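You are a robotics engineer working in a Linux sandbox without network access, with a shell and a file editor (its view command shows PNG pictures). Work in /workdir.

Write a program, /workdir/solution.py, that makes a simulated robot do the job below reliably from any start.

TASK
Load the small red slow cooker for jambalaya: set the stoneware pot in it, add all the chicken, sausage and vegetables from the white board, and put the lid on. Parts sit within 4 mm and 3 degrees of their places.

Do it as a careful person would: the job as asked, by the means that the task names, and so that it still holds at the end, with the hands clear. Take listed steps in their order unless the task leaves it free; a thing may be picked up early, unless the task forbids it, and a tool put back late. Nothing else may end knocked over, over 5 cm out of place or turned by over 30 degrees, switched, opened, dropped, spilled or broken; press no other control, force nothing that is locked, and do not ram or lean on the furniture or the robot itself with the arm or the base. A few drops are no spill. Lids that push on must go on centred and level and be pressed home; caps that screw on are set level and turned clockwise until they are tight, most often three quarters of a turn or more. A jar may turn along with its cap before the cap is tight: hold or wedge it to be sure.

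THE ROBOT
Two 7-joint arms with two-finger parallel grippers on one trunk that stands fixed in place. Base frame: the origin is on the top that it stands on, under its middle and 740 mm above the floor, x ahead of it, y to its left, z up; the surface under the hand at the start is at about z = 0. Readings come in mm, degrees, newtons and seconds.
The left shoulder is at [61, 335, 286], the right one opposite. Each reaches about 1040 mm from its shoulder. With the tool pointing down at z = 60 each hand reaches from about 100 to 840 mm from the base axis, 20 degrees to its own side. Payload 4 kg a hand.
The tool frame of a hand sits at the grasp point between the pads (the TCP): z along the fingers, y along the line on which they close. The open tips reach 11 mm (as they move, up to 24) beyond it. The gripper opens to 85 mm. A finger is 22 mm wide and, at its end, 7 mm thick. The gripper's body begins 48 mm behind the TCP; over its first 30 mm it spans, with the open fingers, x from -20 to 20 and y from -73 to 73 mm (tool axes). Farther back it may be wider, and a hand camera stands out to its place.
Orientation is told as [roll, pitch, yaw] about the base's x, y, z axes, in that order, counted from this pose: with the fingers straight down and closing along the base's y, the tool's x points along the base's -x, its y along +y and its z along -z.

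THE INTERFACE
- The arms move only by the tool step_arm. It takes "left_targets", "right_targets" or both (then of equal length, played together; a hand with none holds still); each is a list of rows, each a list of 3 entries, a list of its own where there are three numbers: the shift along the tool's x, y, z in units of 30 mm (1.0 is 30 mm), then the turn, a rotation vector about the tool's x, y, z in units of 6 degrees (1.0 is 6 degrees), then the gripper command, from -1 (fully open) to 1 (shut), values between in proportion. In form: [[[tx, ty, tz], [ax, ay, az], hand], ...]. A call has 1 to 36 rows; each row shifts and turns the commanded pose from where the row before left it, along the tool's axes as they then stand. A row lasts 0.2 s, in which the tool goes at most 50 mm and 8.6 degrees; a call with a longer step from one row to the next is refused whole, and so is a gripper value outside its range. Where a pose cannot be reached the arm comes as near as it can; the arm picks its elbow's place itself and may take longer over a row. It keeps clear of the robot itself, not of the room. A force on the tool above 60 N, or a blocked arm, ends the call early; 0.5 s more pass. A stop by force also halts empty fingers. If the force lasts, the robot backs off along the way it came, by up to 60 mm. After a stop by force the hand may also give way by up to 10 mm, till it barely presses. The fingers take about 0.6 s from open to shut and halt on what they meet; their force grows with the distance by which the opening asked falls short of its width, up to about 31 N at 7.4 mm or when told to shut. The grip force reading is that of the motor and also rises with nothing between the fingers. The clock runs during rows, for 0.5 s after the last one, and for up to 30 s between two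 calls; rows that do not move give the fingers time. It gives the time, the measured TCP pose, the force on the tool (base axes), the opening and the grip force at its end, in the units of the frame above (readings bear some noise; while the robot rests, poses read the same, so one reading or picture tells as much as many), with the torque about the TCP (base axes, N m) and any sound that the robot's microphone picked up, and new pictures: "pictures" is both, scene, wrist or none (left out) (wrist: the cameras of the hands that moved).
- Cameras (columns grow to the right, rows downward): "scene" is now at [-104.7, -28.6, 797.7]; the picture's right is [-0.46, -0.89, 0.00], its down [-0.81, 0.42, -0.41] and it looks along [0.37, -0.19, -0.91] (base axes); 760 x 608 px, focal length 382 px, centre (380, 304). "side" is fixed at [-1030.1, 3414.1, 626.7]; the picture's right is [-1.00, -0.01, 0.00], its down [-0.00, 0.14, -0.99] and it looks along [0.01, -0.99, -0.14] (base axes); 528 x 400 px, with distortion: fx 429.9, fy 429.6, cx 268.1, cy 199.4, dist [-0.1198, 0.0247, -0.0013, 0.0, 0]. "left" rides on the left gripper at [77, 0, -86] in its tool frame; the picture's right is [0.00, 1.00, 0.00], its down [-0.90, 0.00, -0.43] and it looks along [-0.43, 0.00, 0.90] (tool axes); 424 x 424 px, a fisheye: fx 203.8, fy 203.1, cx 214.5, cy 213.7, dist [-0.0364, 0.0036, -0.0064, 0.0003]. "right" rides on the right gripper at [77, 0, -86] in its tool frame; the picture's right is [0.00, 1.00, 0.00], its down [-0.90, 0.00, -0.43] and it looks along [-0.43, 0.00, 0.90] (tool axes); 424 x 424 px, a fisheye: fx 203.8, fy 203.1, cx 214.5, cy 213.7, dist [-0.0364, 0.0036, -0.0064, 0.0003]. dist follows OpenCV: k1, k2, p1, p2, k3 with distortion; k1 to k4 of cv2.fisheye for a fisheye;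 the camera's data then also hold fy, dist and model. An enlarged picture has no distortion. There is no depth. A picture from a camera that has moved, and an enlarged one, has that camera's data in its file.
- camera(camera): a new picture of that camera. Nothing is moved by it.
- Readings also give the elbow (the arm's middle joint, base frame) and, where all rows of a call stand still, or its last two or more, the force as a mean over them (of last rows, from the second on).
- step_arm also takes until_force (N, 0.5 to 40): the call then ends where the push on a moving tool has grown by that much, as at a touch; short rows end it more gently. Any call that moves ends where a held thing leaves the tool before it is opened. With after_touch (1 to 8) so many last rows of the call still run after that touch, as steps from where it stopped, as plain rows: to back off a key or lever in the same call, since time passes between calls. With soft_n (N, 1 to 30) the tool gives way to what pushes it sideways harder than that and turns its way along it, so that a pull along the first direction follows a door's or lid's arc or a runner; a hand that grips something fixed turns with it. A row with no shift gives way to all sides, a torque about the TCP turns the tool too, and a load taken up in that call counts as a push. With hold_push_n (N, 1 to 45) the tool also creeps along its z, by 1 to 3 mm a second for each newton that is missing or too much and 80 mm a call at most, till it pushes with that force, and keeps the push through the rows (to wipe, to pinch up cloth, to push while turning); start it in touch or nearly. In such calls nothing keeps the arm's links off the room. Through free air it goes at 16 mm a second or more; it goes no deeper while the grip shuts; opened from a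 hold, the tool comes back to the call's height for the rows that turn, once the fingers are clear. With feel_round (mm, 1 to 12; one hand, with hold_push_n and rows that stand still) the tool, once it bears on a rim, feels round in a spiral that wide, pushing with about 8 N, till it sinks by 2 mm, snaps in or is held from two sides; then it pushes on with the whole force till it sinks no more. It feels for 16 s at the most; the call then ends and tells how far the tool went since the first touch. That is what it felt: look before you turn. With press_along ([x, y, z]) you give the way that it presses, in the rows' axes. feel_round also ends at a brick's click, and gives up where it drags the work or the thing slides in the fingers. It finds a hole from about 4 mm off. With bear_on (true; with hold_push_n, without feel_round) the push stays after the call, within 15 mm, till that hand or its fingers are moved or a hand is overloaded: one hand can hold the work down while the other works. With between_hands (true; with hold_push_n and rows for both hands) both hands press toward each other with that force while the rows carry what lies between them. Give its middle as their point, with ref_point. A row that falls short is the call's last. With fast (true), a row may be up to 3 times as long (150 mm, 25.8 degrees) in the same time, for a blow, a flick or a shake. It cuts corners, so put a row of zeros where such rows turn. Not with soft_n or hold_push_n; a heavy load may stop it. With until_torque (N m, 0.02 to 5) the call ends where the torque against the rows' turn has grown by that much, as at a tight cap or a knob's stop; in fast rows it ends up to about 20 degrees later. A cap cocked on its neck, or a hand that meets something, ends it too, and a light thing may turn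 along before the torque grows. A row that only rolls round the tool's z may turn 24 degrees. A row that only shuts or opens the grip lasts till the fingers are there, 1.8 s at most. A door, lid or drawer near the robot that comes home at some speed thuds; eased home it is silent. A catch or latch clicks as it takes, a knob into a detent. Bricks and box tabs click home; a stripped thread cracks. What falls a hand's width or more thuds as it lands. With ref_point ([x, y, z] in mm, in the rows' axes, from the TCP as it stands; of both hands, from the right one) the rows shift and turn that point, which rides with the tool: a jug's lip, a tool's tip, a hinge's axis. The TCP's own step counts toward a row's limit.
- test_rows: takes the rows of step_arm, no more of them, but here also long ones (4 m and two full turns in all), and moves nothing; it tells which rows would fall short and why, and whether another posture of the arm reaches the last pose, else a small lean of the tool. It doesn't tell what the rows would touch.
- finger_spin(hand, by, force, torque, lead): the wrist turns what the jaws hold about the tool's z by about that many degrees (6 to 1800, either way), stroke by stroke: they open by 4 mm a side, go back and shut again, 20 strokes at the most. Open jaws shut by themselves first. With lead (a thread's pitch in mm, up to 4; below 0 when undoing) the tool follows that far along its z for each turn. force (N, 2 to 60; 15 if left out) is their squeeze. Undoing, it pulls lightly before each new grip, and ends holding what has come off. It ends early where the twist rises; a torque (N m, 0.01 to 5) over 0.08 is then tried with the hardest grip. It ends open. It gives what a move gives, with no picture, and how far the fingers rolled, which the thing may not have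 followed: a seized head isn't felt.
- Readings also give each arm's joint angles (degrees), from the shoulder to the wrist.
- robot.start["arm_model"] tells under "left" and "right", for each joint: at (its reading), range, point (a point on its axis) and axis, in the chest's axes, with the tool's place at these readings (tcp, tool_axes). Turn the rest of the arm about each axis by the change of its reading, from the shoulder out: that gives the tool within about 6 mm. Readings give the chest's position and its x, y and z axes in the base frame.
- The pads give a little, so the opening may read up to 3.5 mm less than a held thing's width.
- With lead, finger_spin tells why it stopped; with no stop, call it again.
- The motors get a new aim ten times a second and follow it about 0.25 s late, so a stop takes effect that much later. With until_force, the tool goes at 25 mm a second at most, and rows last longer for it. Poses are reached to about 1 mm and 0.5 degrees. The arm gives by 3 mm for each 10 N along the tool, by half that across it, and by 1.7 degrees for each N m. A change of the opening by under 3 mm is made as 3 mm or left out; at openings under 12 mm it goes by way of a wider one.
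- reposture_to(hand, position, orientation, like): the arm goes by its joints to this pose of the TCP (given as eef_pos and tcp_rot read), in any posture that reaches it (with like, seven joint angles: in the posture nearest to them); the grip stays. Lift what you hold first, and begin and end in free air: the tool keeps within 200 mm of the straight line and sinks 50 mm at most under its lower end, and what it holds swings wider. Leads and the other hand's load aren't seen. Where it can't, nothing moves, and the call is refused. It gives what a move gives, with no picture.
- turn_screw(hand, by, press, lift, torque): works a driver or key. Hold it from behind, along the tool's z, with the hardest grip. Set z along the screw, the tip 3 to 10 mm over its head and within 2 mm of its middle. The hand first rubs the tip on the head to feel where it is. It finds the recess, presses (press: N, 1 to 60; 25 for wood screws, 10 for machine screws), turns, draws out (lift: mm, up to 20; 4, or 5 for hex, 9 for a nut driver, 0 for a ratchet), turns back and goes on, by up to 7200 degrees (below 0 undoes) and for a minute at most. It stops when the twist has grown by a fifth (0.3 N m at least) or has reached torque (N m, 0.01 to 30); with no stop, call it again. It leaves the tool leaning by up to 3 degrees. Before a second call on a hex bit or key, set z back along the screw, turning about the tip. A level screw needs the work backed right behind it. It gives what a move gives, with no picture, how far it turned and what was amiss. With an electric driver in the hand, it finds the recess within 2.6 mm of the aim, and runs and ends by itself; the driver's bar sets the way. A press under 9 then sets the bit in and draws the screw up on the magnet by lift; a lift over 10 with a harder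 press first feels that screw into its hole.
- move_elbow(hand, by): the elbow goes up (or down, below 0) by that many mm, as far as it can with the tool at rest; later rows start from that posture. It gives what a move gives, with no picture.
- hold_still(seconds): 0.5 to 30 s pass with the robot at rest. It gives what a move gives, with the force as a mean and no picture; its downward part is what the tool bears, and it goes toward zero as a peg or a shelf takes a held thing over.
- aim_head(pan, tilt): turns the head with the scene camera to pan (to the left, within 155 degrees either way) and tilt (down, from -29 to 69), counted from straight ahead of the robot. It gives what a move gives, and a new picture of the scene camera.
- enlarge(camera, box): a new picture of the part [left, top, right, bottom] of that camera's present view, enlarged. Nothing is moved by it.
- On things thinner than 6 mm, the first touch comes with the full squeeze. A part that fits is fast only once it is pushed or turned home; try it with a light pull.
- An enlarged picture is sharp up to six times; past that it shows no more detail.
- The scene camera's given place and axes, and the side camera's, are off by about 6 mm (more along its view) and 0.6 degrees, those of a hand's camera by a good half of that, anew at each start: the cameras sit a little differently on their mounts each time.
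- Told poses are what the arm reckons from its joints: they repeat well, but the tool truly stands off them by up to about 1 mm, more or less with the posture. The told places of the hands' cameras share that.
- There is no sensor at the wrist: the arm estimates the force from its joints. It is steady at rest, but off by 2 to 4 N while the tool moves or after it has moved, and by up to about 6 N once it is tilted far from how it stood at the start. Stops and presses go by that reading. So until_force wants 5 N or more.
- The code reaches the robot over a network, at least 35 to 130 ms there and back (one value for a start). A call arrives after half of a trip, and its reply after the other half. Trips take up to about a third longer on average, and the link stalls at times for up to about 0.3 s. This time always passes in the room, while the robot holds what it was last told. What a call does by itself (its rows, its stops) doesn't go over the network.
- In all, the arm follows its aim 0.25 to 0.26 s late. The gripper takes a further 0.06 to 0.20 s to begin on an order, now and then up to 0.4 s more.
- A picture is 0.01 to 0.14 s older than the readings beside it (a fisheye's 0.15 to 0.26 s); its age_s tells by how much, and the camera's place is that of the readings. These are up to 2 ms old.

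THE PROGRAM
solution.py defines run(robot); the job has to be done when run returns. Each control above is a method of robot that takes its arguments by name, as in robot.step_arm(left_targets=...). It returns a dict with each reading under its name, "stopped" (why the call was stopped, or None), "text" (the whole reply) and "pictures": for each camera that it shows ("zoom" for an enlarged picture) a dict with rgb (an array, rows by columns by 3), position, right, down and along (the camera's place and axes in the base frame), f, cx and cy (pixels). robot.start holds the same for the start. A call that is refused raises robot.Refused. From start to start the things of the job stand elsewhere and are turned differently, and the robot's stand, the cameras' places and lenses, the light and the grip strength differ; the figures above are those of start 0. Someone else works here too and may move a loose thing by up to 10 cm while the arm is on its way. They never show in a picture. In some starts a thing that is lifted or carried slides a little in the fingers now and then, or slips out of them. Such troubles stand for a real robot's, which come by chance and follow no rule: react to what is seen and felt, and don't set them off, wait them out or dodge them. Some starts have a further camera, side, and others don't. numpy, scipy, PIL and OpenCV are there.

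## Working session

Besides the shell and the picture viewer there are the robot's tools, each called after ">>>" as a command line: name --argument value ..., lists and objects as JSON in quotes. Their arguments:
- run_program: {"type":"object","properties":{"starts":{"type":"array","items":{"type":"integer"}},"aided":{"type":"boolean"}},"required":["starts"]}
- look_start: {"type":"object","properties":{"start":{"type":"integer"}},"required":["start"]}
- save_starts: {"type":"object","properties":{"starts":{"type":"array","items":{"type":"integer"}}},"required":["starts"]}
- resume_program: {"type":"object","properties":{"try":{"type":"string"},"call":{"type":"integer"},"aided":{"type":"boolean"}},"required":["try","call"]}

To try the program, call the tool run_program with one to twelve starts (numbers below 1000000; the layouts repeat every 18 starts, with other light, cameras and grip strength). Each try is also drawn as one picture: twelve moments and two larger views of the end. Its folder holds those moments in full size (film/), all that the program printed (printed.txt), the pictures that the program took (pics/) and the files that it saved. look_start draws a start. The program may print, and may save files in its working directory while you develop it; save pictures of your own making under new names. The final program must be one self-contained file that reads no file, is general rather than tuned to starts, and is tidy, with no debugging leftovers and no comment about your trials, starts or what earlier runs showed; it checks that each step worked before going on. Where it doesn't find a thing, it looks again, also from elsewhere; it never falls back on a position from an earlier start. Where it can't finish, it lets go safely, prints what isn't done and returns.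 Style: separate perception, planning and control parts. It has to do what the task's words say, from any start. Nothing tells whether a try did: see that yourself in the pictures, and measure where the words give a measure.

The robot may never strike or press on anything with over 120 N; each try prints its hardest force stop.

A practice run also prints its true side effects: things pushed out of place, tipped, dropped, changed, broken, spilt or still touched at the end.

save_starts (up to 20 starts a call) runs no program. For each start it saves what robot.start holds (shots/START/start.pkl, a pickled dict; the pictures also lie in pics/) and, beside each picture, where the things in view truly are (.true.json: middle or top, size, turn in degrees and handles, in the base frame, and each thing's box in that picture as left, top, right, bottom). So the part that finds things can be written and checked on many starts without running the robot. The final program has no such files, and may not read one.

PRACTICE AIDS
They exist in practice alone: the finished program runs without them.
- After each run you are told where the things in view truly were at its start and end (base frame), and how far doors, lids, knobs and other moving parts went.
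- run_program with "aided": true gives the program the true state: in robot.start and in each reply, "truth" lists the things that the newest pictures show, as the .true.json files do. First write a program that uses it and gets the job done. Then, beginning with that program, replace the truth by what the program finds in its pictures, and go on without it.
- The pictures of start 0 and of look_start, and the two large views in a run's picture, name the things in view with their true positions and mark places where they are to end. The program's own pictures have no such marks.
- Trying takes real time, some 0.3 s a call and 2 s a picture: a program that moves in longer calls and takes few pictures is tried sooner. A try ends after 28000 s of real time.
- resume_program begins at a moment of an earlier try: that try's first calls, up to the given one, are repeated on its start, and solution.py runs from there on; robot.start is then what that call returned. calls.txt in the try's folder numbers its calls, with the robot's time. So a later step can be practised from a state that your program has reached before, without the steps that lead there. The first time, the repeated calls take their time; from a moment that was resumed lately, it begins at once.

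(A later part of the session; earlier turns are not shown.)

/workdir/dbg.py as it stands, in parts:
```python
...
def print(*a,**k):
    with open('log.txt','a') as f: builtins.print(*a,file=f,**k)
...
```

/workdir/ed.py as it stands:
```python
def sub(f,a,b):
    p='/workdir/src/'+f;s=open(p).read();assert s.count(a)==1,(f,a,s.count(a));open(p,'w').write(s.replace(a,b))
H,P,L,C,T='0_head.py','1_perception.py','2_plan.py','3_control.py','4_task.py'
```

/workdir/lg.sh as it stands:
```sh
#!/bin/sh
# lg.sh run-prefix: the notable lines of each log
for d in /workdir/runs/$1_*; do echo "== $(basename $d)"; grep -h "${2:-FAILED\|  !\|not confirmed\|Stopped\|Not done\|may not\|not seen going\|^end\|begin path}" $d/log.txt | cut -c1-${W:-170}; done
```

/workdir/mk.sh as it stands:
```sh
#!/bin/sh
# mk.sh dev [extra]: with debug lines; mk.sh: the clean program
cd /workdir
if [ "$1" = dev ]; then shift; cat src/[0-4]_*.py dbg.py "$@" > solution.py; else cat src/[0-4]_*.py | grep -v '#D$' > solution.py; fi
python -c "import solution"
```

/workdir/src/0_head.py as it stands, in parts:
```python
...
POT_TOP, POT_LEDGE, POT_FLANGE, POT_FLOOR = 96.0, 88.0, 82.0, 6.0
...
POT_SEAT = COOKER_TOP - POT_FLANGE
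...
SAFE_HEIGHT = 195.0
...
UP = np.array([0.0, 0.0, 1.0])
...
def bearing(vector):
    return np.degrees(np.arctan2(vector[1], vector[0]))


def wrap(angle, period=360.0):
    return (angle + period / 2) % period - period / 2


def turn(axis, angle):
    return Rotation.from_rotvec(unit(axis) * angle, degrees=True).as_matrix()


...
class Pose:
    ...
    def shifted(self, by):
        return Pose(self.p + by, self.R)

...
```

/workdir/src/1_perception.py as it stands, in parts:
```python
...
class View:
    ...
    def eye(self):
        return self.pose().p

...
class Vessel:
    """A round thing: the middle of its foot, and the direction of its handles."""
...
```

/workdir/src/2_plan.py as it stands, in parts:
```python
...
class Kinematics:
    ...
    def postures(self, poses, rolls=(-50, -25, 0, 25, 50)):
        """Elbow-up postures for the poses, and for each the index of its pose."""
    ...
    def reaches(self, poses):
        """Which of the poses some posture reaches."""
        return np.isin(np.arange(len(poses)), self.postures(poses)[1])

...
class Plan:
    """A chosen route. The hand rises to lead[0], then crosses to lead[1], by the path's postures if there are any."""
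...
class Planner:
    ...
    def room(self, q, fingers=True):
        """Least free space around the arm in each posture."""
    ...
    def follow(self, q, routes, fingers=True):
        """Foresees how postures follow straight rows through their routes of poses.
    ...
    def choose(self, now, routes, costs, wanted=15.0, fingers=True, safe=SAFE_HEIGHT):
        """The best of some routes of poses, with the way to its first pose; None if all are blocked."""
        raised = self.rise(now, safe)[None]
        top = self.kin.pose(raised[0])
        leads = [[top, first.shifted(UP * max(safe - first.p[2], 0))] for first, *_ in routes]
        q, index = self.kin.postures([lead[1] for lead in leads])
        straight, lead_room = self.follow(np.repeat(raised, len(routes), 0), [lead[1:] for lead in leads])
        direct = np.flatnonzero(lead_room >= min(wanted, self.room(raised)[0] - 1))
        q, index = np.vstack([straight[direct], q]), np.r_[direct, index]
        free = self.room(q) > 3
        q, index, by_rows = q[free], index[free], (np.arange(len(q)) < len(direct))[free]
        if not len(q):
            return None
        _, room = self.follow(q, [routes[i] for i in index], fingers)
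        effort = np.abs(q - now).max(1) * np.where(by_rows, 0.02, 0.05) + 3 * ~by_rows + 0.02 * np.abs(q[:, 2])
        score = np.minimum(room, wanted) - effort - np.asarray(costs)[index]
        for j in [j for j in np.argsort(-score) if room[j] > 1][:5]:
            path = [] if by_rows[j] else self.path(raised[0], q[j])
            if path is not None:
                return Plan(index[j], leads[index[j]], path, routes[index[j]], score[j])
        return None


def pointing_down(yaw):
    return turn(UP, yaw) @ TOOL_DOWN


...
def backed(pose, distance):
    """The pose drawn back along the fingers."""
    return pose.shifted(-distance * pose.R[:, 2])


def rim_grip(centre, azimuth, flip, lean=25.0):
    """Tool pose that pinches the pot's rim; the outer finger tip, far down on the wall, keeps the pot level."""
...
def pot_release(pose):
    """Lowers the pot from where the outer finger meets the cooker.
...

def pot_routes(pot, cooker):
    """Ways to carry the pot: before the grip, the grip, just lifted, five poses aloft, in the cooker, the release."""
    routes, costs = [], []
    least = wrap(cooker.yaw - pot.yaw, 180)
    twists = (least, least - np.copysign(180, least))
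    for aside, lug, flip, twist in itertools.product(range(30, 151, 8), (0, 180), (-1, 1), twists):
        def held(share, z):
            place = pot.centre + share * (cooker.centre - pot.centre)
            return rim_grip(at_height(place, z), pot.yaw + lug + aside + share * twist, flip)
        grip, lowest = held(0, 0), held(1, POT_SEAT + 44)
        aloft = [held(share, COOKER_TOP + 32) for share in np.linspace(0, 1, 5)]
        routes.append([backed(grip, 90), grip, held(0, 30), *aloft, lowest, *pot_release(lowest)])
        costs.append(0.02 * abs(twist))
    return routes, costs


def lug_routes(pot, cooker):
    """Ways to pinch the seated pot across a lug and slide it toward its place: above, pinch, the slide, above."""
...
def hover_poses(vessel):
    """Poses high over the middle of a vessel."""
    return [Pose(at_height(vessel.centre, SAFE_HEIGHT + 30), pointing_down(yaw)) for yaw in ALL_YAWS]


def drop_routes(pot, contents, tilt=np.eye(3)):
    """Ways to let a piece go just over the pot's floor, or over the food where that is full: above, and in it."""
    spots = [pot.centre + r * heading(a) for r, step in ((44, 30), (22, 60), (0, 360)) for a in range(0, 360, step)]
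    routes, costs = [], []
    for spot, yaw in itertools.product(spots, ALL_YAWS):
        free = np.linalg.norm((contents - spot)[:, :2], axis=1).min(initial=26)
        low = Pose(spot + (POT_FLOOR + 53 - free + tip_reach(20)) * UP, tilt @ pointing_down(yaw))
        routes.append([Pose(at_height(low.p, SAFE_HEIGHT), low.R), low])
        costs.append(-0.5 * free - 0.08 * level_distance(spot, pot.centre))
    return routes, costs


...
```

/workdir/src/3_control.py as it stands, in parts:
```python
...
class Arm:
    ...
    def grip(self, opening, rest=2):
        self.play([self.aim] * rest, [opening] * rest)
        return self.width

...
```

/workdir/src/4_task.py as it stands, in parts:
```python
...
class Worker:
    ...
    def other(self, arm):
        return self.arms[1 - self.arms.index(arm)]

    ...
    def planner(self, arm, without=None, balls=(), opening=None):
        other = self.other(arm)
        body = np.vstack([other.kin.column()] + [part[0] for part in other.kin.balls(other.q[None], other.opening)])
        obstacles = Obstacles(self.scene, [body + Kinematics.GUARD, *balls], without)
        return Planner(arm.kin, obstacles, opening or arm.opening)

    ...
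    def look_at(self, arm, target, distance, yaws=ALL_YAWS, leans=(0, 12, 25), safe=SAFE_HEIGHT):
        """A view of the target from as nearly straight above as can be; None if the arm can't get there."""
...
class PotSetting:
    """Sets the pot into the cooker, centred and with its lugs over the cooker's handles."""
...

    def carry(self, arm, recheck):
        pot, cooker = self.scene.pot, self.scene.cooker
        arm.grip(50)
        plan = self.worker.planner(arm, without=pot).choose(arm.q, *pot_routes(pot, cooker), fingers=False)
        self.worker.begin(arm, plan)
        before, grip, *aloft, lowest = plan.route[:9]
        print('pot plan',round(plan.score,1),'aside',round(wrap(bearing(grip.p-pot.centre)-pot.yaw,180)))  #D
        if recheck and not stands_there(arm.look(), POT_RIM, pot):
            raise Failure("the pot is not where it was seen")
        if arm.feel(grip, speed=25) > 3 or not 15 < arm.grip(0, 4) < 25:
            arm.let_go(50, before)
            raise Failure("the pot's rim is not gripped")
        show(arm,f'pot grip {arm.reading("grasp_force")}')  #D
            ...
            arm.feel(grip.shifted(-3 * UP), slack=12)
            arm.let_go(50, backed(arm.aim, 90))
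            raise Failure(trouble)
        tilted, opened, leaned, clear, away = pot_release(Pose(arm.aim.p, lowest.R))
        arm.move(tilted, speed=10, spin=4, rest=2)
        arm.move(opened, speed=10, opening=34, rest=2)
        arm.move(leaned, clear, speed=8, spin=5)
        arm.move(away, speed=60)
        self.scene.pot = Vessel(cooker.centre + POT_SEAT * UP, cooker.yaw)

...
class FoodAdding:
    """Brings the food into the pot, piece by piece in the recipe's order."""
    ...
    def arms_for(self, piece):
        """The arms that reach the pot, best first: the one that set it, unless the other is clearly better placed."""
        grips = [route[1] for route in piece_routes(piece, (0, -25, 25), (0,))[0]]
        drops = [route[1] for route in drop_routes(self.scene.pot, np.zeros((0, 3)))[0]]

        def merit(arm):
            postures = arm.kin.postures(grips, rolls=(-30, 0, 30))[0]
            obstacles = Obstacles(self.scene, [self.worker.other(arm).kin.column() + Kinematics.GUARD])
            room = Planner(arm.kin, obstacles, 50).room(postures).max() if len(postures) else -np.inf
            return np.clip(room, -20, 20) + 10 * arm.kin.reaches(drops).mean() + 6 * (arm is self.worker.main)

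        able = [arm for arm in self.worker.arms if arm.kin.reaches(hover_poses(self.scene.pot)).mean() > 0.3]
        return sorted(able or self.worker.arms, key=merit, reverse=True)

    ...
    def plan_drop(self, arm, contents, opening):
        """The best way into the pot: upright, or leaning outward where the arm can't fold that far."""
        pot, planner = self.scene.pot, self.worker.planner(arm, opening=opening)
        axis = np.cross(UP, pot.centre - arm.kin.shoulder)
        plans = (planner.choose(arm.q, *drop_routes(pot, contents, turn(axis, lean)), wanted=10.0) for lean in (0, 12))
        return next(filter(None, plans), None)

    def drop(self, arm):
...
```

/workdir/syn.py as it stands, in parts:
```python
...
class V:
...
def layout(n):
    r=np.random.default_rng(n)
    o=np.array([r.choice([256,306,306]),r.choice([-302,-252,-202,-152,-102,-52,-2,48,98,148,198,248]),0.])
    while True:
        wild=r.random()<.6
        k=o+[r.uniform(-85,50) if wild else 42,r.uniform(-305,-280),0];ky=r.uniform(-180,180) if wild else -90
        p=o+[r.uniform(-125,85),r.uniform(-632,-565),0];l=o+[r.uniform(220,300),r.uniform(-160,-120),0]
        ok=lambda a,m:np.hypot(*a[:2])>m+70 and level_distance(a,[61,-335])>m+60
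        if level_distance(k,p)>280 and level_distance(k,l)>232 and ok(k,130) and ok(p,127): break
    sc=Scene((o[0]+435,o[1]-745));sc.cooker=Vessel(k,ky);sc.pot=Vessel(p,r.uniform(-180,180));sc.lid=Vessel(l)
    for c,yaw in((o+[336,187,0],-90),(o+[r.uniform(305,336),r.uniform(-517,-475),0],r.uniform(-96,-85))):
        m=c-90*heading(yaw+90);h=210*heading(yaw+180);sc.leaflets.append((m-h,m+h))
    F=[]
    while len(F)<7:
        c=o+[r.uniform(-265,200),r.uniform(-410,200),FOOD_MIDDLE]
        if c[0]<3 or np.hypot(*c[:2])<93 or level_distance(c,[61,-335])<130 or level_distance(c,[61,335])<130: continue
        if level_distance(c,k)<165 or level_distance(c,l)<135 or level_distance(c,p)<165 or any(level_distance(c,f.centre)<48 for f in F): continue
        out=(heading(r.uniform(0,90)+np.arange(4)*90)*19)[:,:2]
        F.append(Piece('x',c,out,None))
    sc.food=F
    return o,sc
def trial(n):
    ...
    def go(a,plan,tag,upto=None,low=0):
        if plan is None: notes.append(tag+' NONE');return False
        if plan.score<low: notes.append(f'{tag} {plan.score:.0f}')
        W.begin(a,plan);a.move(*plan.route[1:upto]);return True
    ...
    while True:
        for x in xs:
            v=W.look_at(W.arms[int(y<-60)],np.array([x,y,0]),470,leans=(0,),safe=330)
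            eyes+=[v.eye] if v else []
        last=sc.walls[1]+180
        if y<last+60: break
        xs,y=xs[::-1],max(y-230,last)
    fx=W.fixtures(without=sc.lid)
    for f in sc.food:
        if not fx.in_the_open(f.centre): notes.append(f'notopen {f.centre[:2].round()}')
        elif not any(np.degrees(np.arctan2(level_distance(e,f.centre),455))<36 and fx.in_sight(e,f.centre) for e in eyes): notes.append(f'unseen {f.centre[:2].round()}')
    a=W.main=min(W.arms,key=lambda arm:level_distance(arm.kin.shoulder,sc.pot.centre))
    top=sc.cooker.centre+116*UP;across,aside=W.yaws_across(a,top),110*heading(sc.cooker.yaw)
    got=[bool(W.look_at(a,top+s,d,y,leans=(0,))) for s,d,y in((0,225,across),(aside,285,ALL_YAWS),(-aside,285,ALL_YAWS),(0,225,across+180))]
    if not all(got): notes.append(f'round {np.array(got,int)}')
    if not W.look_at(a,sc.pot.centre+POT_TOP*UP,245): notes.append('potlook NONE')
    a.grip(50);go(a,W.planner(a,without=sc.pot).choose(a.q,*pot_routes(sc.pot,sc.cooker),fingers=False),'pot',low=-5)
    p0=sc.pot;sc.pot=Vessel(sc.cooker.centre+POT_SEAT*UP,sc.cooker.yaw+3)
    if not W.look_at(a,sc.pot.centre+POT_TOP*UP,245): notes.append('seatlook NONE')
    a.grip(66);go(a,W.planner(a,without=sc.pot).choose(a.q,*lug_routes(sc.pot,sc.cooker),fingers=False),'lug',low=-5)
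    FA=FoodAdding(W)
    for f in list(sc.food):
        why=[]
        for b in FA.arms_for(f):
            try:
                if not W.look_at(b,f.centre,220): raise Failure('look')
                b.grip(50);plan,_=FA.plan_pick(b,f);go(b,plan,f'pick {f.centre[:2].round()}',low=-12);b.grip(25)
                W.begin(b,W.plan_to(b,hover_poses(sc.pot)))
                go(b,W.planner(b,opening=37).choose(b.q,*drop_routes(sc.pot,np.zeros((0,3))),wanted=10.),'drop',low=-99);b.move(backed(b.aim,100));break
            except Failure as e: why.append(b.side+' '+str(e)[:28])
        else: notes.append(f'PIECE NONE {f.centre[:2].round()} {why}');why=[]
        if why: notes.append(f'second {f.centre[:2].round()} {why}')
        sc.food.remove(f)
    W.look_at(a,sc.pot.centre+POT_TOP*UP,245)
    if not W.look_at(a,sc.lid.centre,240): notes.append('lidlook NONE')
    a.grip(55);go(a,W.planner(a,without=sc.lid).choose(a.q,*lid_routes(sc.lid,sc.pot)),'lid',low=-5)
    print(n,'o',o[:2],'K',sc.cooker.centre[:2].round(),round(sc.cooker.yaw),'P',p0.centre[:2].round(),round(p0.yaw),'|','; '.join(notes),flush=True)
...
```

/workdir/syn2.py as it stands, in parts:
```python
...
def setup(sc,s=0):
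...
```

>>> run_program --starts '[138,160]' --aided true

```text
start 138: the program ran to its end; ended at 198 s after 112 calls; force stops 0; side effects: none; picture: runs/054_start138/film.png
truly, at the start (base frame, mm): small red slow cooker middle [340.0, -137.0, 59.0], turned -93.0 degrees; black stoneware pot middle [292.0, -460.0, 48.0], turned -38.0 degrees; chicken piece middle [284.0, 243.0, 20.0], turned -39.0 degrees; chicken piece middle [478.0, 161.0, 12.0], turned 15.0 degrees; tomato chunk middle [488.0, 233.0, 10.0], turned -109.0 degrees; tomato chunk middle [367.0, 180.0, 18.0], turned 11.0 degrees; celery piece middle [266.0, 45.0, 17.0], turned 9.0 degrees; celery piece middle [134.0, 97.0, 9.0], turned -76.0 degrees; bell pepper piece middle [133.0, 228.0, 9.0], turned 15.0 degrees; onion wedge middle [54.0, 68.0, 10.0], turned 17.0 degrees; sausage piece middle [237.0, 177.0, 20.0], turned 59.0 degrees; sausage piece middle [115.0, -116.0, 12.0], turned 99.0 degrees; sausage piece middle [316.0, 90.0, 20.0], turned 98.0 degrees; small glass lid middle [537.0, -8.0, 26.0], turned -85.0 degrees; small cooker dial middle [211.0, -130.0, 49.0], turned to 0.0 degrees (shut 0.0, open 180.0); jambalaya leaflet middle [620.0, -367.0, 133.0], turned -91.0 degrees
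truly, at the end (base frame, mm): small red slow cooker middle [340.0, -137.0, 59.0], turned -93.0 degrees; black stoneware pot middle [333.0, -135.0, 84.0], turned -92.0 degrees; chicken piece middle [284.0, 243.0, 20.0], turned -39.0 degrees; chicken piece middle [478.0, 161.0, 12.0], turned 15.0 degrees; tomato chunk middle [488.0, 233.0, 10.0], turned -109.0 degrees; tomato chunk middle [367.0, 180.0, 18.0], turned 11.0 degrees; celery piece middle [266.0, 45.0, 17.0], turned 9.0 degrees; celery piece middle [134.0, 97.0, 9.0], turned -76.0 degrees; bell pepper piece middle [133.0, 228.0, 9.0], turned 15.0 degrees; onion wedge middle [54.0, 68.0, 10.0], turned 17.0 degrees; sausage piece middle [237.0, 177.0, 20.0], turned 59.0 degrees; sausage piece middle [115.0, -116.0, 12.0], turned 99.0 degrees; sausage piece middle [316.0, 90.0, 20.0], turned 98.0 degrees; small glass lid middle [332.0, -135.0, 150.0], turned -85.0 degrees; cooked shrimp middle [269.0, 525.0, 16.0], turned -20.0 degrees; cooked shrimp middle [268.0, 442.0, 16.0], turned 20.0 degrees
truly, parts that move: small cooker dial turns from 0 (shut) to 180 (open) degrees: 0 at the start, 0 to 0 on the way, 0 at the end

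start 160: the program ran to its end; ended at 337 s after 176 calls; force stops 0; side effects: none; picture: runs/054_start160/film.png
truly, at the start (base frame, mm): small red slow cooker middle [228.0, -102.0, 59.0], turned 97.0 degrees; black stoneware pot middle [343.0, -413.0, 48.0], turned 168.0 degrees; chicken piece middle [254.0, 338.0, 16.0], turned -53.0 degrees; chicken piece middle [121.0, 135.0, 12.0], turned 172.0 degrees; tomato chunk middle [421.0, 216.0, 15.0], turned -27.0 degrees; tomato chunk middle [483.0, 310.0, 10.0], turned -156.0 degrees; celery piece middle [223.0, 284.0, 17.0], turned 175.0 degrees; celery piece middle [234.0, 78.0, 17.0], turned -2.0 degrees; bell pepper piece middle [446.0, -210.0, 9.0], turned -12.0 degrees; onion wedge middle [474.0, 236.0, 10.0], turned -77.0 degrees; sausage piece middle [89.0, 217.0, 12.0], turned 66.0 degrees; sausage piece middle [283.0, 96.0, 20.0], turned -81.0 degrees; sausage piece middle [307.0, 330.0, 16.0], turned 56.0 degrees; small glass lid middle [542.0, 59.0, 26.0], turned -82.0 degrees; small cooker dial middle [356.0, -87.0, 49.0], turned to 0.0 degrees (shut 0.0, open 180.0); cocktail sauce cup middle [448.0, 573.0, 26.0], turned -90.0 degrees
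truly, at the end (base frame, mm): small red slow cooker middle [227.0, -102.0, 59.0], turned 97.0 degrees; black stoneware pot middle [237.0, -101.0, 84.0], turned 97.0 degrees; chicken piece middle [254.0, 338.0, 16.0], turned -53.0 degrees; chicken piece middle [121.0, 135.0, 12.0], turned 172.0 degrees; tomato chunk middle [421.0, 216.0, 15.0], turned -27.0 degrees; tomato chunk middle [483.0, 310.0, 10.0], turned -156.0 degrees; celery piece middle [223.0, 284.0, 17.0], turned 175.0 degrees; celery piece middle [234.0, 78.0, 17.0], turned -2.0 degrees; bell pepper piece middle [446.0, -210.0, 9.0], turned -12.0 degrees; onion wedge middle [474.0, 236.0, 10.0], turned -77.0 degrees; sausage piece middle [89.0, 217.0, 12.0], turned 66.0 degrees; sausage piece middle [283.0, 96.0, 20.0], turned -81.0 degrees; sausage piece middle [307.0, 330.0, 16.0], turned 56.0 degrees; small glass lid middle [237.0, -101.0, 150.0], turned -81.0 degrees; cooked shrimp middle [269.0, 575.0, 16.0], turned -20.0 degrees; cooked shrimp middle [268.0, 492.0, 16.0], turned 20.0 degrees
truly, parts that move: small cooker dial turns from 0 (shut) to 180 (open) degrees: 0 at the start, 0 to 0 on the way, 0 at the end
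```

```bash
cd /workdir && W=150 ./lg.sh 054 "FAILED\|  !\|Stopped\|Not done\|^end\|lid on\|loaded\|centred\|  lid \|in hand\|  pot \[\|knob\|align\|feel"
```

```text
== 054_start138
  pot [ 292.3 -459.4   -0. ] 142.3 TRUE black stoneware pot err [0.3 0.6] z [0.0, 96.0] yaw -38.0 tilt 0 yawerr 0.3
  feel 0.0 None [-0.3 -1.   0.3]
  feel 10.9 stopped in row 21 (right hand): the force on the tool changed by as mu [ 0.5 -0.3 -7.7]
  pot [ 332.3 -135.3   36. ] 87.6 TRUE black stoneware pot err [-0.7 -0.3] z [36.0, 132.0] yaw -92.0 tilt 0 yawerr -0.4
align 0.7 0.7
  centred [3.  1.6 0.8 0.  0.  0. ]
  pot [ 332.  -134.6   36. ] 87.4 TRUE black stoneware pot err [-1.   0.4] z [36.0, 132.0] yaw -92.0 tilt 0 yawerr -0.6
align 1.3 0.4
  lid [536.2  -8.5  -0. ] None TRUE small glass lid err [-0.8 -0.5] z [0.0, 51.0] yaw -85.0 tilt 0
  feel 0.0 None [-1.5  0.5  0.9]
  in hand (array([ 0.6,  0.6, 31. ]), 0.5333333333333333, 89.67634585423188)
  feel 4.8 stopped in row 14 (left hand): the force on the tool changed by as muc [-0.2  0.1 -1. ]
  lid [ 331.5 -134.7  124. ] None TRUE small glass lid err [-0.5  0.3] z [124.0, 175.0] yaw -85.0 tilt 0
lid on [-0.4  0.4  0.5] 0.99 89.7
align 1.3 0.4
The cooker is loaded.
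end 198.4 []
== 054_start160
  pot [ 343.8 -413.2    0. ] 168.2 TRUE black stoneware pot err [ 0.8 -0.2] z [0.0, 96.0] yaw 168.0 tilt 0 yawerr 0.2
  feel 0.0 None [1.4 1.5 0.2]
  feel 11.2 stopped in row 21 (right hand): the force on the tool changed by as mu [ 0.8 -0.3 -7.7]
  pot [ 236.9 -101.2   36. ] 99.8 TRUE black stoneware pot err [ 0.9 -0.2] z [36.0, 132.0] yaw 100.0 tilt 0 yawerr -0.2
align 0.9 3.2
  feel 0.0 None [-0.6  1.5  1.2]
  pot [ 237.3 -101.1   36. ] 96.7 TRUE black stoneware pot err [ 0.3 -0.1] z [36.0, 132.0] yaw 97.0 tilt 0 yawerr -0.3
align 1.3 0.1
  centred [ 4.8 -0.1 -0.1  0.   0.   0. ]
  pot [ 237.5 -101.6   36. ] 96.2 TRUE black stoneware pot err [ 0.5 -0.6] z [36.0, 132.0] yaw 97.0 tilt 0 yawerr -0.8
align 1.7 -0.4
  lid [542.7  58.8   0. ] None TRUE small glass lid err [ 0.7 -0.2] z [0.0, 51.0] yaw -82.0 tilt 0
  feel 0.0 None [-1.5 -0.3  1.2]
  in hand (array([ 3.8,  0.8, 31. ]), 0.45555555555555555, 86.05170561204349)
  feel 10.3 stopped in row 12 (left hand): the force on the tool changed by as muc [ 0.7 -1.8 -1.4]
  feel 10.3 stopped in row 4 (left hand): the force on the tool changed by as much [-0.5 -1.7 -1.5]
  feel 8.6 stopped in row 32 (left hand): the force on the tool changed by as muc [-0.9 -1.  -0.4]
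FAILED _put_on the lid doesn't sink into the pot
  knob [521.6  51.9  72.5] 0.24 3
  pot [ 237.6 -102.    36. ] 96.4 TRUE black stoneware pot err [ 0.6 -1. ] z [36.0, 132.0] yaw 97.0 tilt 0 yawerr -0.6
align 2.0 -0.3
  lid [543.6  58.2   0. ] None TRUE small glass lid err [ 1.6 -0.8] z [0.0, 51.0] yaw -81.0 tilt 0
  feel 0.0 None [-2.7 -1.5  2.5]
  in hand (array([ 1.4, -1.1, 31. ]), 0.5277777777777778, 88.59433478305898)
  feel 4.4 stopped in row 14 (left hand): the force on the tool changed by as muc [-1.1 -1.2  0.9]
  lid [ 237.8 -101.8  124. ] None TRUE small glass lid err [ 0.8 -0.8] z [124.0, 175.0] yaw -81.0 tilt 0
lid on [ 0.2 -0.3  0.5] 0.97 88.8
align 2.0 -0.3
The cooker is loaded.
end 336.5 []
```

```bash
cd /workdir && python - <<'E'
s=open('syn.py').read()
s=s.replace("W.planner(b,opening=37).choose(b.q,*drop_routes(sc.pot,np.zeros((0,3))),wanted=10.)","FA.plan_drop(b,np.zeros((0,3)),37)")
s=s.replace("    W.look_at(a,sc.pot.centre+POT_TOP*UP,245)\n    if not W.look_at(a,sc.lid","    if not a.kin.reaches(hover_poses(sc.lid)).any(): a=W.other(a);notes.append('(other arm lid)')\n    W.look_at(a,sc.pot.centre+POT_TOP*UP,245)\n    if not W.look_at(a,sc.lid")
open('syn.py','w').write(s)
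E
./mk.sh; export OMP_NUM_THREADS=1 OPENBLAS_NUM_THREADS=1; (python syn.py "[51,62,64]+list(range(132,330,2))" > syn0.txt & python syn.py "[73,77,118]+list(range(133,330,2))" > syn1.txt; wait); cat syn0.txt syn1.txt | grep -v '| $' | sort -n | cut -c1-230
```

```text
Still running in the background as job /tmp/bash_jobs.1000/4e54f3cb6a93 (pid 12803).
```

```bash
cd /workdir && cat syn0.txt syn1.txt | wc -l; cat syn0.txt syn1.txt | grep -v '| $' | sort -n | cut -c1-230
```

```text
204
51 o [306. 248.] K [344. -37.] -125 P [ 338. -357.] -32 | (other arm lid)
62 o [306.  48.] K [ 348. -237.] -90 P [ 241. -538.] 135 | pick [ 184. -290.] -18
64 o [306. 248.] K [348. -40.] -90 P [ 300. -346.] -169 | (other arm lid)
77 o [256. 148.] K [ 298. -138.] -90 P [ 258. -475.] 172 | pick [ 174. -260.] -14
118 o [306. 248.] K [348. -46.] -90 P [ 365. -379.] -26 | (other arm lid)
137 o [306. 198.] K [279. -91.] -12 P [ 281. -396.] -3 | pot NONE
158 o [306. 248.] K [348. -42.] -90 P [ 306. -334.] 176 | (other arm lid)
183 o [306. 248.] K [272. -43.] 78 P [ 312. -332.] 108 | pick [ 90. -46.] -24; (other arm lid)
197 o [306. 248.] K [348. -37.] -90 P [ 301. -362.] -172 | (other arm lid)
198 o [306. 148.] K [ 348. -155.] -90 P [ 301. -431.] -115 | pot NONE
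201 o [256. 248.] K [298. -44.] -90 P [ 248. -374.] -89 | pot NONE
208 o [306. 248.] K [348. -41.] -90 P [ 382. -326.] -149 | (other arm lid)
216 o [306. 248.] K [348. -48.] -90 P [ 306. -339.] -13 | (other arm lid)
217 o [306. 198.] K [348. -89.] -90 P [ 319. -411.] 78 | pot NONE
237 o [306. -52.] K [ 354. -357.] -159 P [ 243. -662.] -37 | pick [ 188. -364.] -17
247 o [256. 148.] K [ 298. -142.] -90 P [ 252. -455.] 92 | pot NONE
302 o [306. 148.] K [ 348. -132.] -90 P [ 298. -471.] 75 | pot NONE
315 o [306. 148.] K [ 348. -147.] -90 P [ 228. -469.] -92 | pot NONE
```

```bash
cd /workdir && cat > syn5.py <<'E'
from syn2 import *
for n in eval(sys.argv[1]):
    o,sc=layout(n);W=setup(sc,n%18);a=W.main;pl=W.planner(a,without=sc.pot)
    routes,costs=pot_routes(sc.pot,sc.cooker)
    print(n,'K',sc.cooker.centre[:2].round(),round(sc.cooker.yaw),'P',sc.pot.centre[:2].round(),round(sc.pot.yaw),'leaf',np.round(sc.leaflets[1])[:,:2].ravel())
    leads=[r[0].shifted(UP*max(SAFE_HEIGHT-r[0].p[2],0)) for r in routes]
    q,idx=a.kin.postures(leads);rooms=[pl.room(q)]
    for k in range(len(routes[0])):
        q,r=pl.follow(q,[[routes[i][k]] for i in idx],False);rooms.append(r)
    R=np.clip(np.array(rooms).T,-99,99);order=np.argsort(-(R.min(1)+(R>1).sum(1)));seen=[]
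    for j in order:
        r=routes[idx[j]];key=(round(bearing(r[1].p-sc.pot.centre)),round(bearing(r[8].p-sc.cooker.centre)),int(np.sign(r[1].R[2,1])))
        if key in seen: continue
        seen.append(key);print('   ',key,R[j].round().astype(int))
        if len(seen)>3: break
E
python syn5.py "[137,198,201,217,247,302,315]"
```

```text
137 K [279. -91.] -12 P [ 281. -396.] -3 leaf [ 557. -499.  537.  -80.]
    (-33, -42, -1) [-58 -58 -58 -37 -37 -37  32  99  93  28  28  37  26  26  45]
    (-33, 138, -1) [-58 -58 -58 -37 -37 -37  91  91  91  28  28  37  26  26  30]
    (-33, 138, 1) [-58 -58 -58 -37 -37 -37  91  91  91  28  28  37  26  26  30]
    (-33, -42, 1) [-58 -58 -58 -37 -37 -37  32  99  93  28  28  37  26  26  45]
198 K [ 348. -155.] -90 P [ 301. -431.] -115 leaf [ 533. -541.  525. -121.]
    (-37, -12, -1) [-58 -58 -58 -35 -35 -35  54  99  93  28  28  37  26  26  -3]
    (-37, -12, 1) [-58 -58 -58 -35 -35 -35  54  99  93  28  28  37  26  26  -3]
    (-45, -20, -1) [-85 -85 -85 -58 -58 -58  29  99  93  28  28  37  26  26  10]
    (-45, -20, 1) [-85 -85 -85 -58 -58 -58  29  99  93  28  28  37  26  26  10]
201 K [298. -44.] -90 P [ 248. -374.] -89 leaf [ 461. -464.  487.  -45.]
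    (-11, -12, -1) [ 7  7  7 14 14 14 95 99 93 28 28 37 26 26 -3]
    (-11, -12, 1) [-4 -4 -4  3  3  3 83 99 93 28 28 37 26 26 -3]
    (-3, -4, 1) [ 17  17  17  19  19  19  95  98  93  28  28  37  26  24 -10]
    (-3, -4, -1) [ 42  42  39  39  44  44  95  98  93  28  28  37  26  24 -10]
217 K [348. -89.] -90 P [ 319. -411.] 78 leaf [ 566. -535.  533. -116.]
    (-24, -12, -1) [-39 -39 -39 -31 -24 -23  37  69  93  28  28  37  26  26  -3]
    (-24, -12, 1) [-39 -39 -39 -31 -24 -23  37  69  93  28  28  37  26  26  -3]
    (-32, -20, -1) [-70 -70 -70 -50 -50 -50  26  57  93  28  28  37  26  26   9]
    (-32, -20, 1) [-70 -70 -70 -50 -50 -50  26  57  93  28  28  37  26  26   9]
247 K [ 298. -142.] -90 P [ 252. -455.] 92 leaf [ 466. -561.  476. -141.]
    (-10, -12, 1) [16 16 16 23 23 23 99 99 93 28 28 37 26 26 -3]
    (-10, -12, -1) [29 29 29 35 35 35 99 99 93 28 28 37 26 26 -3]
    (14, 12, 1) [86 86 39 39 69 77 99 92 92 28 28 37 26 26 -3]
    (14, 12, -1) [99 92 39 39 69 99 99 92 92 28 28 37 26 26 -3]
302 K [ 348. -132.] -90 P [ 298. -471.] 75 leaf [ 530. -529.  565. -111.]
    (-27, -12, -1) [-61 -61 -61 -43 -43 -43  55  99  93  28  28  37  26  26  -3]
    (-27, -12, 1) [-61 -61 -61 -43 -43 -43  54  99  93  28  28  37  26  26  -3]
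    (-35, -20, -1) [-91 -91 -91 -69 -69 -69  28  99  93  28  28  37  26  26  10]
    (-35, -20, 1) [-91 -91 -91 -69 -69 -69  28  99  93  28  28  37  26  26  10]
315 K [ 348. -147.] -90 P [ 228. -469.] -92 leaf [ 564. -549.  541. -130.]
    (-14, -12, -1) [-6 -6 -6  4  4  4 86 97 93 28 28 37 26 26 -3]
    (-14, -12, 1) [-10 -10 -10   0   0   0  81  97  93  28  28  37  26  26  -3]
    (-22, -20, -1) [-39 -39 -39 -25 -25 -25  58  99  93  28  28  37  26  26  10]
    (-22, -20, 1) [-39 -39 -39 -25 -25 -25  58  99  93  28  28  37  26  26  10]
```

```bash
cd /workdir && cat > syn6.py <<'E'
from syn2 import *
for n in eval(sys.argv[1]):
    o,sc=layout(n);W=setup(sc,n%18);az=np.arange(-180,180,15)
    print(n,'K',sc.cooker.centre[:2].round(),round(sc.cooker.yaw),'P',sc.pot.centre[:2].round(),round(sc.pot.yaw))
    if n==eval(sys.argv[1])[0]: print('        ',*[f'{x:4d}' for x in az],sep='')
    for a in W.arms[::-1][:int(sys.argv[2])]:
        pl=W.planner(a,without=sc.pot)
        for tag in 'PK':
            routes=[]
            for z in az:
                for f in(-1,1):
                    if tag=='P': g=rim_grip(sc.pot.centre,z,f);routes.append([backed(g,90),g,g.shifted(150*UP)])
                    else: g=rim_grip(sc.cooker.centre+80*UP,z,f);routes.append([g.shifted(70*UP),g,*pot_release(g)])
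            q,idx=a.kin.postures([r[0] for r in routes]);_,r=pl.follow(q,[routes[i] for i in idx],False)
            best=[max([-99,*r[idx//2==k]]) for k in range(len(az))]
            print('   ',a.side[0],tag,' ',*[('   .' if b<=-99 else f'{min(b,99):4.0f}') for b in best],sep='')
E
python syn6.py "[137,198,201,217,247,302,315]" 1
```

```text
137 K [279. -91.] -12 P [ 281. -396.] -3
        -180-165-150-135-120-105 -90 -75 -60 -45 -30 -15   0  15  30  45  60  75  90 105 120 135 150 165
   rP    .   .   .   .   .   .   .   .   .   . -46  15  39  39  39  39  39  15   4   .   .   .   .   .
   rK    .   .   .   .   .   .   .  26  26  26  26  26  26   .   .   .   .   .  26  26   2  26  -7 -76
198 K [ 348. -155.] -90 P [ 301. -431.] -115
   rP    .   .   . -84   .   .   .   .   . -84 -32  30  39  39  39  34   3 -15 -11   .   .   .   .   .
   rK    .   .   .   .   .   .  26  26  26  26  26   1   .   .   .   .   .  26  26  26  26  26  24  14
201 K [298. -44.] -90 P [ 248. -374.] -89
   rP    .   .   .   .   .   .   .   .   .   . -74 -13  39  39  39  39  39  31   .   .   .   .   .   .
   rK  -46   .   .   .   .   .   .  26  26  26  26   1 -11   .   .   .   .   .   .  26 -27  -5  26 -40
217 K [348. -89.] -90 P [ 319. -411.] 78
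   rP    .   .   .   .   .   .   .   .   .   . -61  -0  39  39  39  39  39  25  22   .   .   .   .   .
   rK    .   .   .   .   .   .  26  26  26  26  26   1   .   .   .   .   .   .  26  26  26  26  26  -9
247 K [ 298. -142.] -90 P [ 252. -455.] 92
   rP    .   .   .   .   .   .   .   .   .   . -56   6  39  39  39  39  33   .   .   .   .   .   .   .
   rK    .   .   .   .   .   .  26  26  26  26  26   1 -11   .   .   .   .  26  26  26  26  26 -20 -30
302 K [ 348. -132.] -90 P [ 298. -471.] 75
   rP    .   .   .   .   .   .   .   .   .   . -72 -10  39  39  39  39  39  39   .   .   .   .   .   .
   rK    .   .   .   .   .   .  26  26  26  26  26   1   .   .   .   .   .   .  26  26  26  26  26   2
315 K [ 348. -147.] -90 P [ 228. -469.] -92
   rP    .   .   .   .   .   .   .   .   .   . -69  -8  39  39  39  39  39   .   .   .   .   .   .   .
   rK    .   .   .   .   .   .  26  26  26  26  26   1   .   .   .   .   .  26  26  26  26  26  25   9
```

```bash
cd /workdir && python - <<'E'
from ed import *
sub(L,'''def pot_routes(pot, cooker):
    """Ways to carry the pot: before the grip, the grip, just lifted, five poses aloft, in the cooker, the release."""
    routes, costs = [], []
    least = wrap(cooker.yaw - pot.yaw, 180)
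''','''def pot_routes(pot, cooker, askew):
    """Ways to carry the pot: before the grip, the grip, just lifted, five poses aloft, in the cooker, the release.

    Its lugs end so far askew from the cooker's handles.
    """
    routes, costs = [], []
    least = wrap(cooker.yaw + askew - pot.yaw, 180)
''')
sub(L,'''                return Plan(index[j], leads[index[j]], path, routes[index[j]], score[j])
        return None
''','''                return Plan(index[j], leads[index[j]], path, routes[index[j]], score[j])
        return None

    def choose_first(self, now, offers, **options):
        """The best route of the first offer (routes and their costs) that has a free one, or None."""
        return next(filter(None, (self.choose(now, *offer, **options) for offer in offers)), None)
''')
sub(L,'def drop_routes(pot, contents, tilt=np.eye(3)):','def drop_routes(pot, contents, tilt):')
sub(T,"drop_routes(self.scene.pot, np.zeros((0, 3)))[0]]","drop_routes(self.scene.pot, np.zeros((0, 3)), np.eye(3))[0]]")
sub(T,'''        pot, planner = self.scene.pot, self.worker.planner(arm, opening=opening)
        axis = np.cross(UP, pot.centre - arm.kin.shoulder)
        plans = (planner.choose(arm.q, *drop_routes(pot, contents, turn(axis, lean)), wanted=10.0) for lean in (0, 12))
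        return next(filter(None, plans), None)
''','''        axis = np.cross(UP, self.scene.pot.centre - arm.kin.shoulder)
        offers = (drop_routes(self.scene.pot, contents, turn(axis, lean)) for lean in (0, 12))
        return self.worker.planner(arm, opening=opening).choose_first(arm.q, offers, wanted=10.0)
''')
sub(T,'''    def carry(self, arm, recheck):
        pot, cooker = self.scene.pot, self.scene.cooker
        arm.grip(50)
        plan = self.worker.planner(arm, without=pot).choose(arm.q, *pot_routes(pot, cooker), fingers=False)
''','''    def plan_carry(self, arm):
        """The best way to carry the pot. If there is none that ends true, it goes in askew, to be turned there."""
        offers = (pot_routes(self.scene.pot, self.scene.cooker, askew) for askew in (0, 20, -20, 40, -40, 65, -65))
        return self.worker.planner(arm, without=self.scene.pot).choose_first(arm.q, offers, fingers=False)

    def carry(self, arm, recheck):
        pot, cooker = self.scene.pot, self.scene.cooker
        arm.grip(50)
        plan = self.plan_carry(arm)
''')
sub(T,"self.scene.pot = Vessel(cooker.centre + POT_SEAT * UP, cooker.yaw)","self.scene.pot = Vessel(cooker.centre + POT_SEAT * UP)")
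s=open('syn.py').read()
s=s.replace("""a.grip(50);go(a,W.planner(a,without=sc.pot).choose(a.q,*pot_routes(sc.pot,sc.cooker),fingers=False),'pot',low=-5)
    p0=sc.pot;sc.pot=Vessel(sc.cooker.centre+POT_SEAT*UP,sc.cooker.yaw+3)""","""a.grip(50);pl=PotSetting(W).plan_carry(a);go(a,pl,'pot',low=-5)
    miss=wrap(sc.pot.yaw+bearing(pl.route[8].p-sc.cooker.centre)-bearing(pl.route[1].p-sc.pot.centre)-sc.cooker.yaw,180) if pl else 0
    if abs(miss)>1: notes.append(f'(askew {miss:.0f})')
    p0=sc.pot;sc.pot=Vessel(sc.cooker.centre+POT_SEAT*UP,sc.cooker.yaw+3+miss)""")
s=s.replace("""    a.grip(66);go(a,W.planner(a,without=sc.pot).choose(a.q,*lug_routes(sc.pot,sc.cooker),fingers=False),'lug',low=-5)
    FA=FoodAdding(W)""","""    while abs(wrap(sc.pot.yaw-sc.cooker.yaw,180))>1:
        a.grip(66);go(a,W.planner(a,without=sc.pot).choose(a.q,*lug_routes(sc.pot,sc.cooker),fingers=False),'lug',low=-5)
        sc.pot.yaw-=np.clip(wrap(sc.pot.yaw-sc.cooker.yaw,180),-38,38);W.look_at(a,sc.pot.centre+POT_TOP*UP,245)
    if os.environ.get('POT'): sc.food=[]
    FA=FoodAdding(W)""")
s=s.replace("    while True:\n        for x in xs:","    while not os.environ.get('POT'):\n        for x in xs:").replace("    for f in sc.food:\n        if not fx","    for f in sc.food*bool(eyes):\n        if not fx")
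open('syn.py','w').write(s)
E
export OMP_NUM_THREADS=1 OPENBLAS_NUM_THREADS=1 POT=1; time (python syn.py "[137,198,201,217]+list(range(330,460,2))" > syn0.txt & python syn.py "[247,302,315]+list(range(331,460,2))" > syn1.txt; wait); cat syn0.txt syn1.txt | wc -l; cat syn0.txt syn1.txt | grep -v '| $' | grep -v '| (other arm lid)$' | sort -n | cut -c1-230
```

```text
137
137 o [306. 198.] K [279. -91.] -12 P [ 281. -396.] -3 | (askew 20)
198 o [306. 148.] K [ 348. -155.] -90 P [ 301. -431.] -115 | (askew 20)
201 o [256. 248.] K [298. -44.] -90 P [ 248. -374.] -89 | (askew -20)
217 o [306. 198.] K [348. -89.] -90 P [ 319. -411.] 78 | (askew -20)
247 o [256. 148.] K [ 298. -142.] -90 P [ 252. -455.] 92 | (askew 20)
302 o [306. 148.] K [ 348. -132.] -90 P [ 298. -471.] 75 | (askew 20)
315 o [306. 148.] K [ 348. -147.] -90 P [ 228. -469.] -92 | (askew 20)
333 o [256. 248.] K [282. -55.] -61 P [ 311. -345.] 83 | (askew 20)
370 o [306. 148.] K [ 348. -154.] -90 P [ 309. -477.] 70 | (askew 20)
375 o [256. 248.] K [298. -49.] -90 P [ 331. -378.] 100 | (askew -20)
real	3m32.256s
user	6m39.704s
sys	0m18.258s
```

```bash
cd /workdir && cat > exp.py <<'E'

# experiment: pot set in askew, no food
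FoodAdding.add_all=lambda self:None
def _plan_carry(self,arm):
    y=self.scene.cooker.centre[1];k=20 if y>-160 else -40 if y>-260 else 65
    offers=(pot_routes(self.scene.pot,self.scene.cooker,a) for a in (k,-k,0))
    return self.worker.planner(arm,without=self.scene.pot).choose_first(arm.q,offers,fingers=False)
PotSetting.plan_carry=_plan_carry
E
./mk.sh dev exp.py
```

```text
(no output)
```

>>> run_program --starts '[145,144,155]' --aided true

```text
start 145: the program ran to its end; ended at 195 s after 105 calls; force stops 0; side effects: none; picture: runs/055_start145/film.png
truly, at the start (base frame, mm): small red slow cooker middle [356.0, -140.0, 59.0], turned -90.0 degrees; black stoneware pot middle [320.0, -481.0, 48.0], turned -138.0 degrees; chicken piece middle [358.0, 97.0, 20.0], turned 115.0 degrees; chicken piece middle [262.0, 32.0, 20.0], turned 78.0 degrees; tomato chunk middle [469.0, 212.0, 10.0], turned -81.0 degrees; tomato chunk middle [372.0, 170.0, 18.0], turned -26.0 degrees; celery piece middle [269.0, 108.0, 17.0], turned 108.0 degrees; celery piece middle [315.0, 300.0, 14.0], turned 143.0 degrees; bell pepper piece middle [144.0, 157.0, 9.0], turned -33.0 degrees; onion wedge middle [138.0, 90.0, 10.0], turned -171.0 degrees; sausage piece middle [159.0, 9.0, 12.0], turned 48.0 degrees; sausage piece middle [177.0, -172.0, 12.0], turned 61.0 degrees; sausage piece middle [102.0, 229.0, 12.0], turned -134.0 degrees; small glass lid middle [567.0, 5.0, 26.0], turned -99.0 degrees; white cutting board middle [319.0, 137.0, 4.0], turned -90.0 degrees; cooked shrimp middle [449.0, 359.0, 16.0], turned -5.0 degrees
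truly, at the end (base frame, mm): small red slow cooker middle [356.0, -140.0, 59.0], turned -90.0 degrees; black stoneware pot middle [349.0, -140.0, 84.0], turned -90.0 degrees; chicken piece middle [358.0, 97.0, 20.0], turned 115.0 degrees; chicken piece middle [262.0, 32.0, 20.0], turned 78.0 degrees; tomato chunk middle [469.0, 212.0, 10.0], turned -81.0 degrees; tomato chunk middle [372.0, 170.0, 18.0], turned -26.0 degrees; celery piece middle [269.0, 108.0, 17.0], turned 108.0 degrees; celery piece middle [315.0, 300.0, 14.0], turned 143.0 degrees; bell pepper piece middle [144.0, 157.0, 9.0], turned -33.0 degrees; onion wedge middle [138.0, 90.0, 10.0], turned -171.0 degrees; sausage piece middle [159.0, 9.0, 12.0], turned 48.0 degrees; sausage piece middle [177.0, -172.0, 12.0], turned 61.0 degrees; sausage piece middle [102.0, 229.0, 12.0], turned -134.0 degrees; small glass lid middle [349.0, -140.0, 150.0], turned -99.0 degrees; cooked shrimp middle [269.0, 525.0, 16.0], turned -20.0 degrees; cooked shrimp middle [268.0, 442.0, 16.0], turned 20.0 degrees
truly, parts that move: small cooker dial turns from 0 (shut) to 180 (open) degrees: 0 at the start, 0 to 0 on the way, 0 at the end

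start 144: the program ran to its end; ended at 198 s after 109 calls; force stops 0; side effects: none; picture: runs/055_start144/film.png
truly, at the start (base frame, mm): small red slow cooker middle [306.0, -190.0, 59.0], turned -90.0 degrees; black stoneware pot middle [286.0, -476.0, 48.0], turned -84.0 degrees; chicken piece middle [333.0, 53.0, 20.0], turned -176.0 degrees; chicken piece middle [307.0, 1.0, 20.0], turned -146.0 degrees; tomato chunk middle [336.0, 107.0, 18.0], turned 9.0 degrees; tomato chunk middle [240.0, 5.0, 18.0], turned 173.0 degrees; celery piece middle [84.0, 42.0, 9.0], turned 159.0 degrees; celery piece middle [49.0, 135.0, 9.0], turned 154.0 degrees; bell pepper piece middle [221.0, 131.0, 17.0], turned 9.0 degrees; onion wedge middle [420.0, 147.0, 10.0], turned 121.0 degrees; sausage piece middle [151.0, 111.0, 17.0], turned 82.0 degrees; sausage piece middle [391.0, 206.0, 12.0], turned -101.0 degrees; sausage piece middle [244.0, 178.0, 20.0], turned -102.0 degrees; small glass lid middle [504.0, -46.0, 26.0], turned -95.0 degrees; shrimp platter leaflet middle [592.0, 285.0, 133.0], turned -90.0 degrees; cooked shrimp middle [399.0, 309.0, 16.0], turned -5.0 degrees
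truly, at the end (base frame, mm): small red slow cooker middle [306.0, -190.0, 59.0], turned -90.0 degrees; black stoneware pot middle [297.0, -190.0, 84.0], turned -90.0 degrees; chicken piece middle [333.0, 53.0, 20.0], turned -176.0 degrees; chicken piece middle [307.0, 1.0, 20.0], turned -146.0 degrees; tomato chunk middle [336.0, 107.0, 18.0], turned 9.0 degrees; tomato chunk middle [240.0, 5.0, 18.0], turned 173.0 degrees; celery piece middle [84.0, 42.0, 9.0], turned 159.0 degrees; celery piece middle [49.0, 135.0, 9.0], turned 154.0 degrees; bell pepper piece middle [221.0, 131.0, 17.0], turned 9.0 degrees; onion wedge middle [420.0, 147.0, 10.0], turned 121.0 degrees; sausage piece middle [151.0, 111.0, 17.0], turned 82.0 degrees; sausage piece middle [391.0, 206.0, 12.0], turned -101.0 degrees; sausage piece middle [244.0, 178.0, 20.0], turned -102.0 degrees; small glass lid middle [297.0, -189.0, 150.0], turned -94.0 degrees; jambalaya leaflet middle [561.0, -405.0, 133.0], turned -86.0 degrees; cooked shrimp middle [219.0, 475.0, 16.0], turned -20.0 degrees
truly, parts that move: small cooker dial turns from 0 (shut) to 180 (open) degrees: 0 at the start, 0 to 0 on the way, 0 at the end

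start 155: the program ran to its end; ended at 243 s after 124 calls; force stops 0; side effects: none; picture: runs/055_start155/film.png
truly, at the start (base frame, mm): small red slow cooker middle [301.0, -284.0, 59.0], turned -88.0 degrees; black stoneware pot middle [320.0, -592.0, 48.0], turned 9.0 degrees; chicken piece middle [177.0, -20.0, 20.0], turned -36.0 degrees; chicken piece middle [91.0, -160.0, 12.0], turned 8.0 degrees; tomato chunk middle [284.0, 2.0, 18.0], turned -97.0 degrees; celery piece middle [179.0, 107.0, 17.0], turned -8.0 degrees; celery piece middle [403.0, 116.0, 9.0], turned -156.0 degrees; bell pepper piece middle [240.0, 115.0, 17.0], turned -38.0 degrees; onion wedge middle [225.0, 51.0, 18.0], turned 173.0 degrees; sausage piece middle [96.0, -36.0, 12.0], turned 49.0 degrees; sausage piece middle [425.0, 22.0, 12.0], turned 144.0 degrees; small glass lid middle [523.0, -157.0, 26.0], turned -90.0 degrees; jambalaya leaflet middle [584.0, -493.0, 133.0], turned -92.0 degrees; shrimp platter leaflet middle [592.0, 185.0, 133.0], turned -90.0 degrees; cooked shrimp middle [399.0, 209.0, 16.0], turned -5.0 degrees; cooked shrimp middle [309.0, 209.0, 16.0], turned -10.0 degrees
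truly, at the end (base frame, mm): small red slow cooker middle [301.0, -284.0, 59.0], turned -88.0 degrees; black stoneware pot middle [291.0, -285.0, 84.0], turned -88.0 degrees; chicken piece middle [177.0, -20.0, 20.0], turned -36.0 degrees; chicken piece middle [91.0, -160.0, 12.0], turned 8.0 degrees; tomato chunk middle [284.0, 2.0, 18.0], turned -97.0 degrees; tomato chunk middle [78.0, 105.0, 10.0], turned 113.0 degrees; celery piece middle [179.0, 107.0, 17.0], turned -8.0 degrees; celery piece middle [403.0, 116.0, 9.0], turned -156.0 degrees; bell pepper piece middle [240.0, 115.0, 17.0], turned -38.0 degrees; onion wedge middle [225.0, 51.0, 18.0], turned 173.0 degrees; sausage piece middle [3.0, 93.0, 12.0], turned 44.0 degrees; sausage piece middle [96.0, -36.0, 12.0], turned 49.0 degrees; sausage piece middle [425.0, 22.0, 12.0], turned 144.0 degrees; small glass lid middle [292.0, -285.0, 150.0], turned -90.0 degrees; blue shrimp platter middle [318.0, 580.0, 12.0], turned -90.0 degrees; small cooker dial middle [172.0, -288.0, 49.0], turned to 0.0 degrees (shut 0.0, open 180.0)
truly, parts that move: small cooker dial turns from 0 (shut) to 180 (open) degrees: 0 at the start, 0 to 0 on the way, 0 at the end
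```

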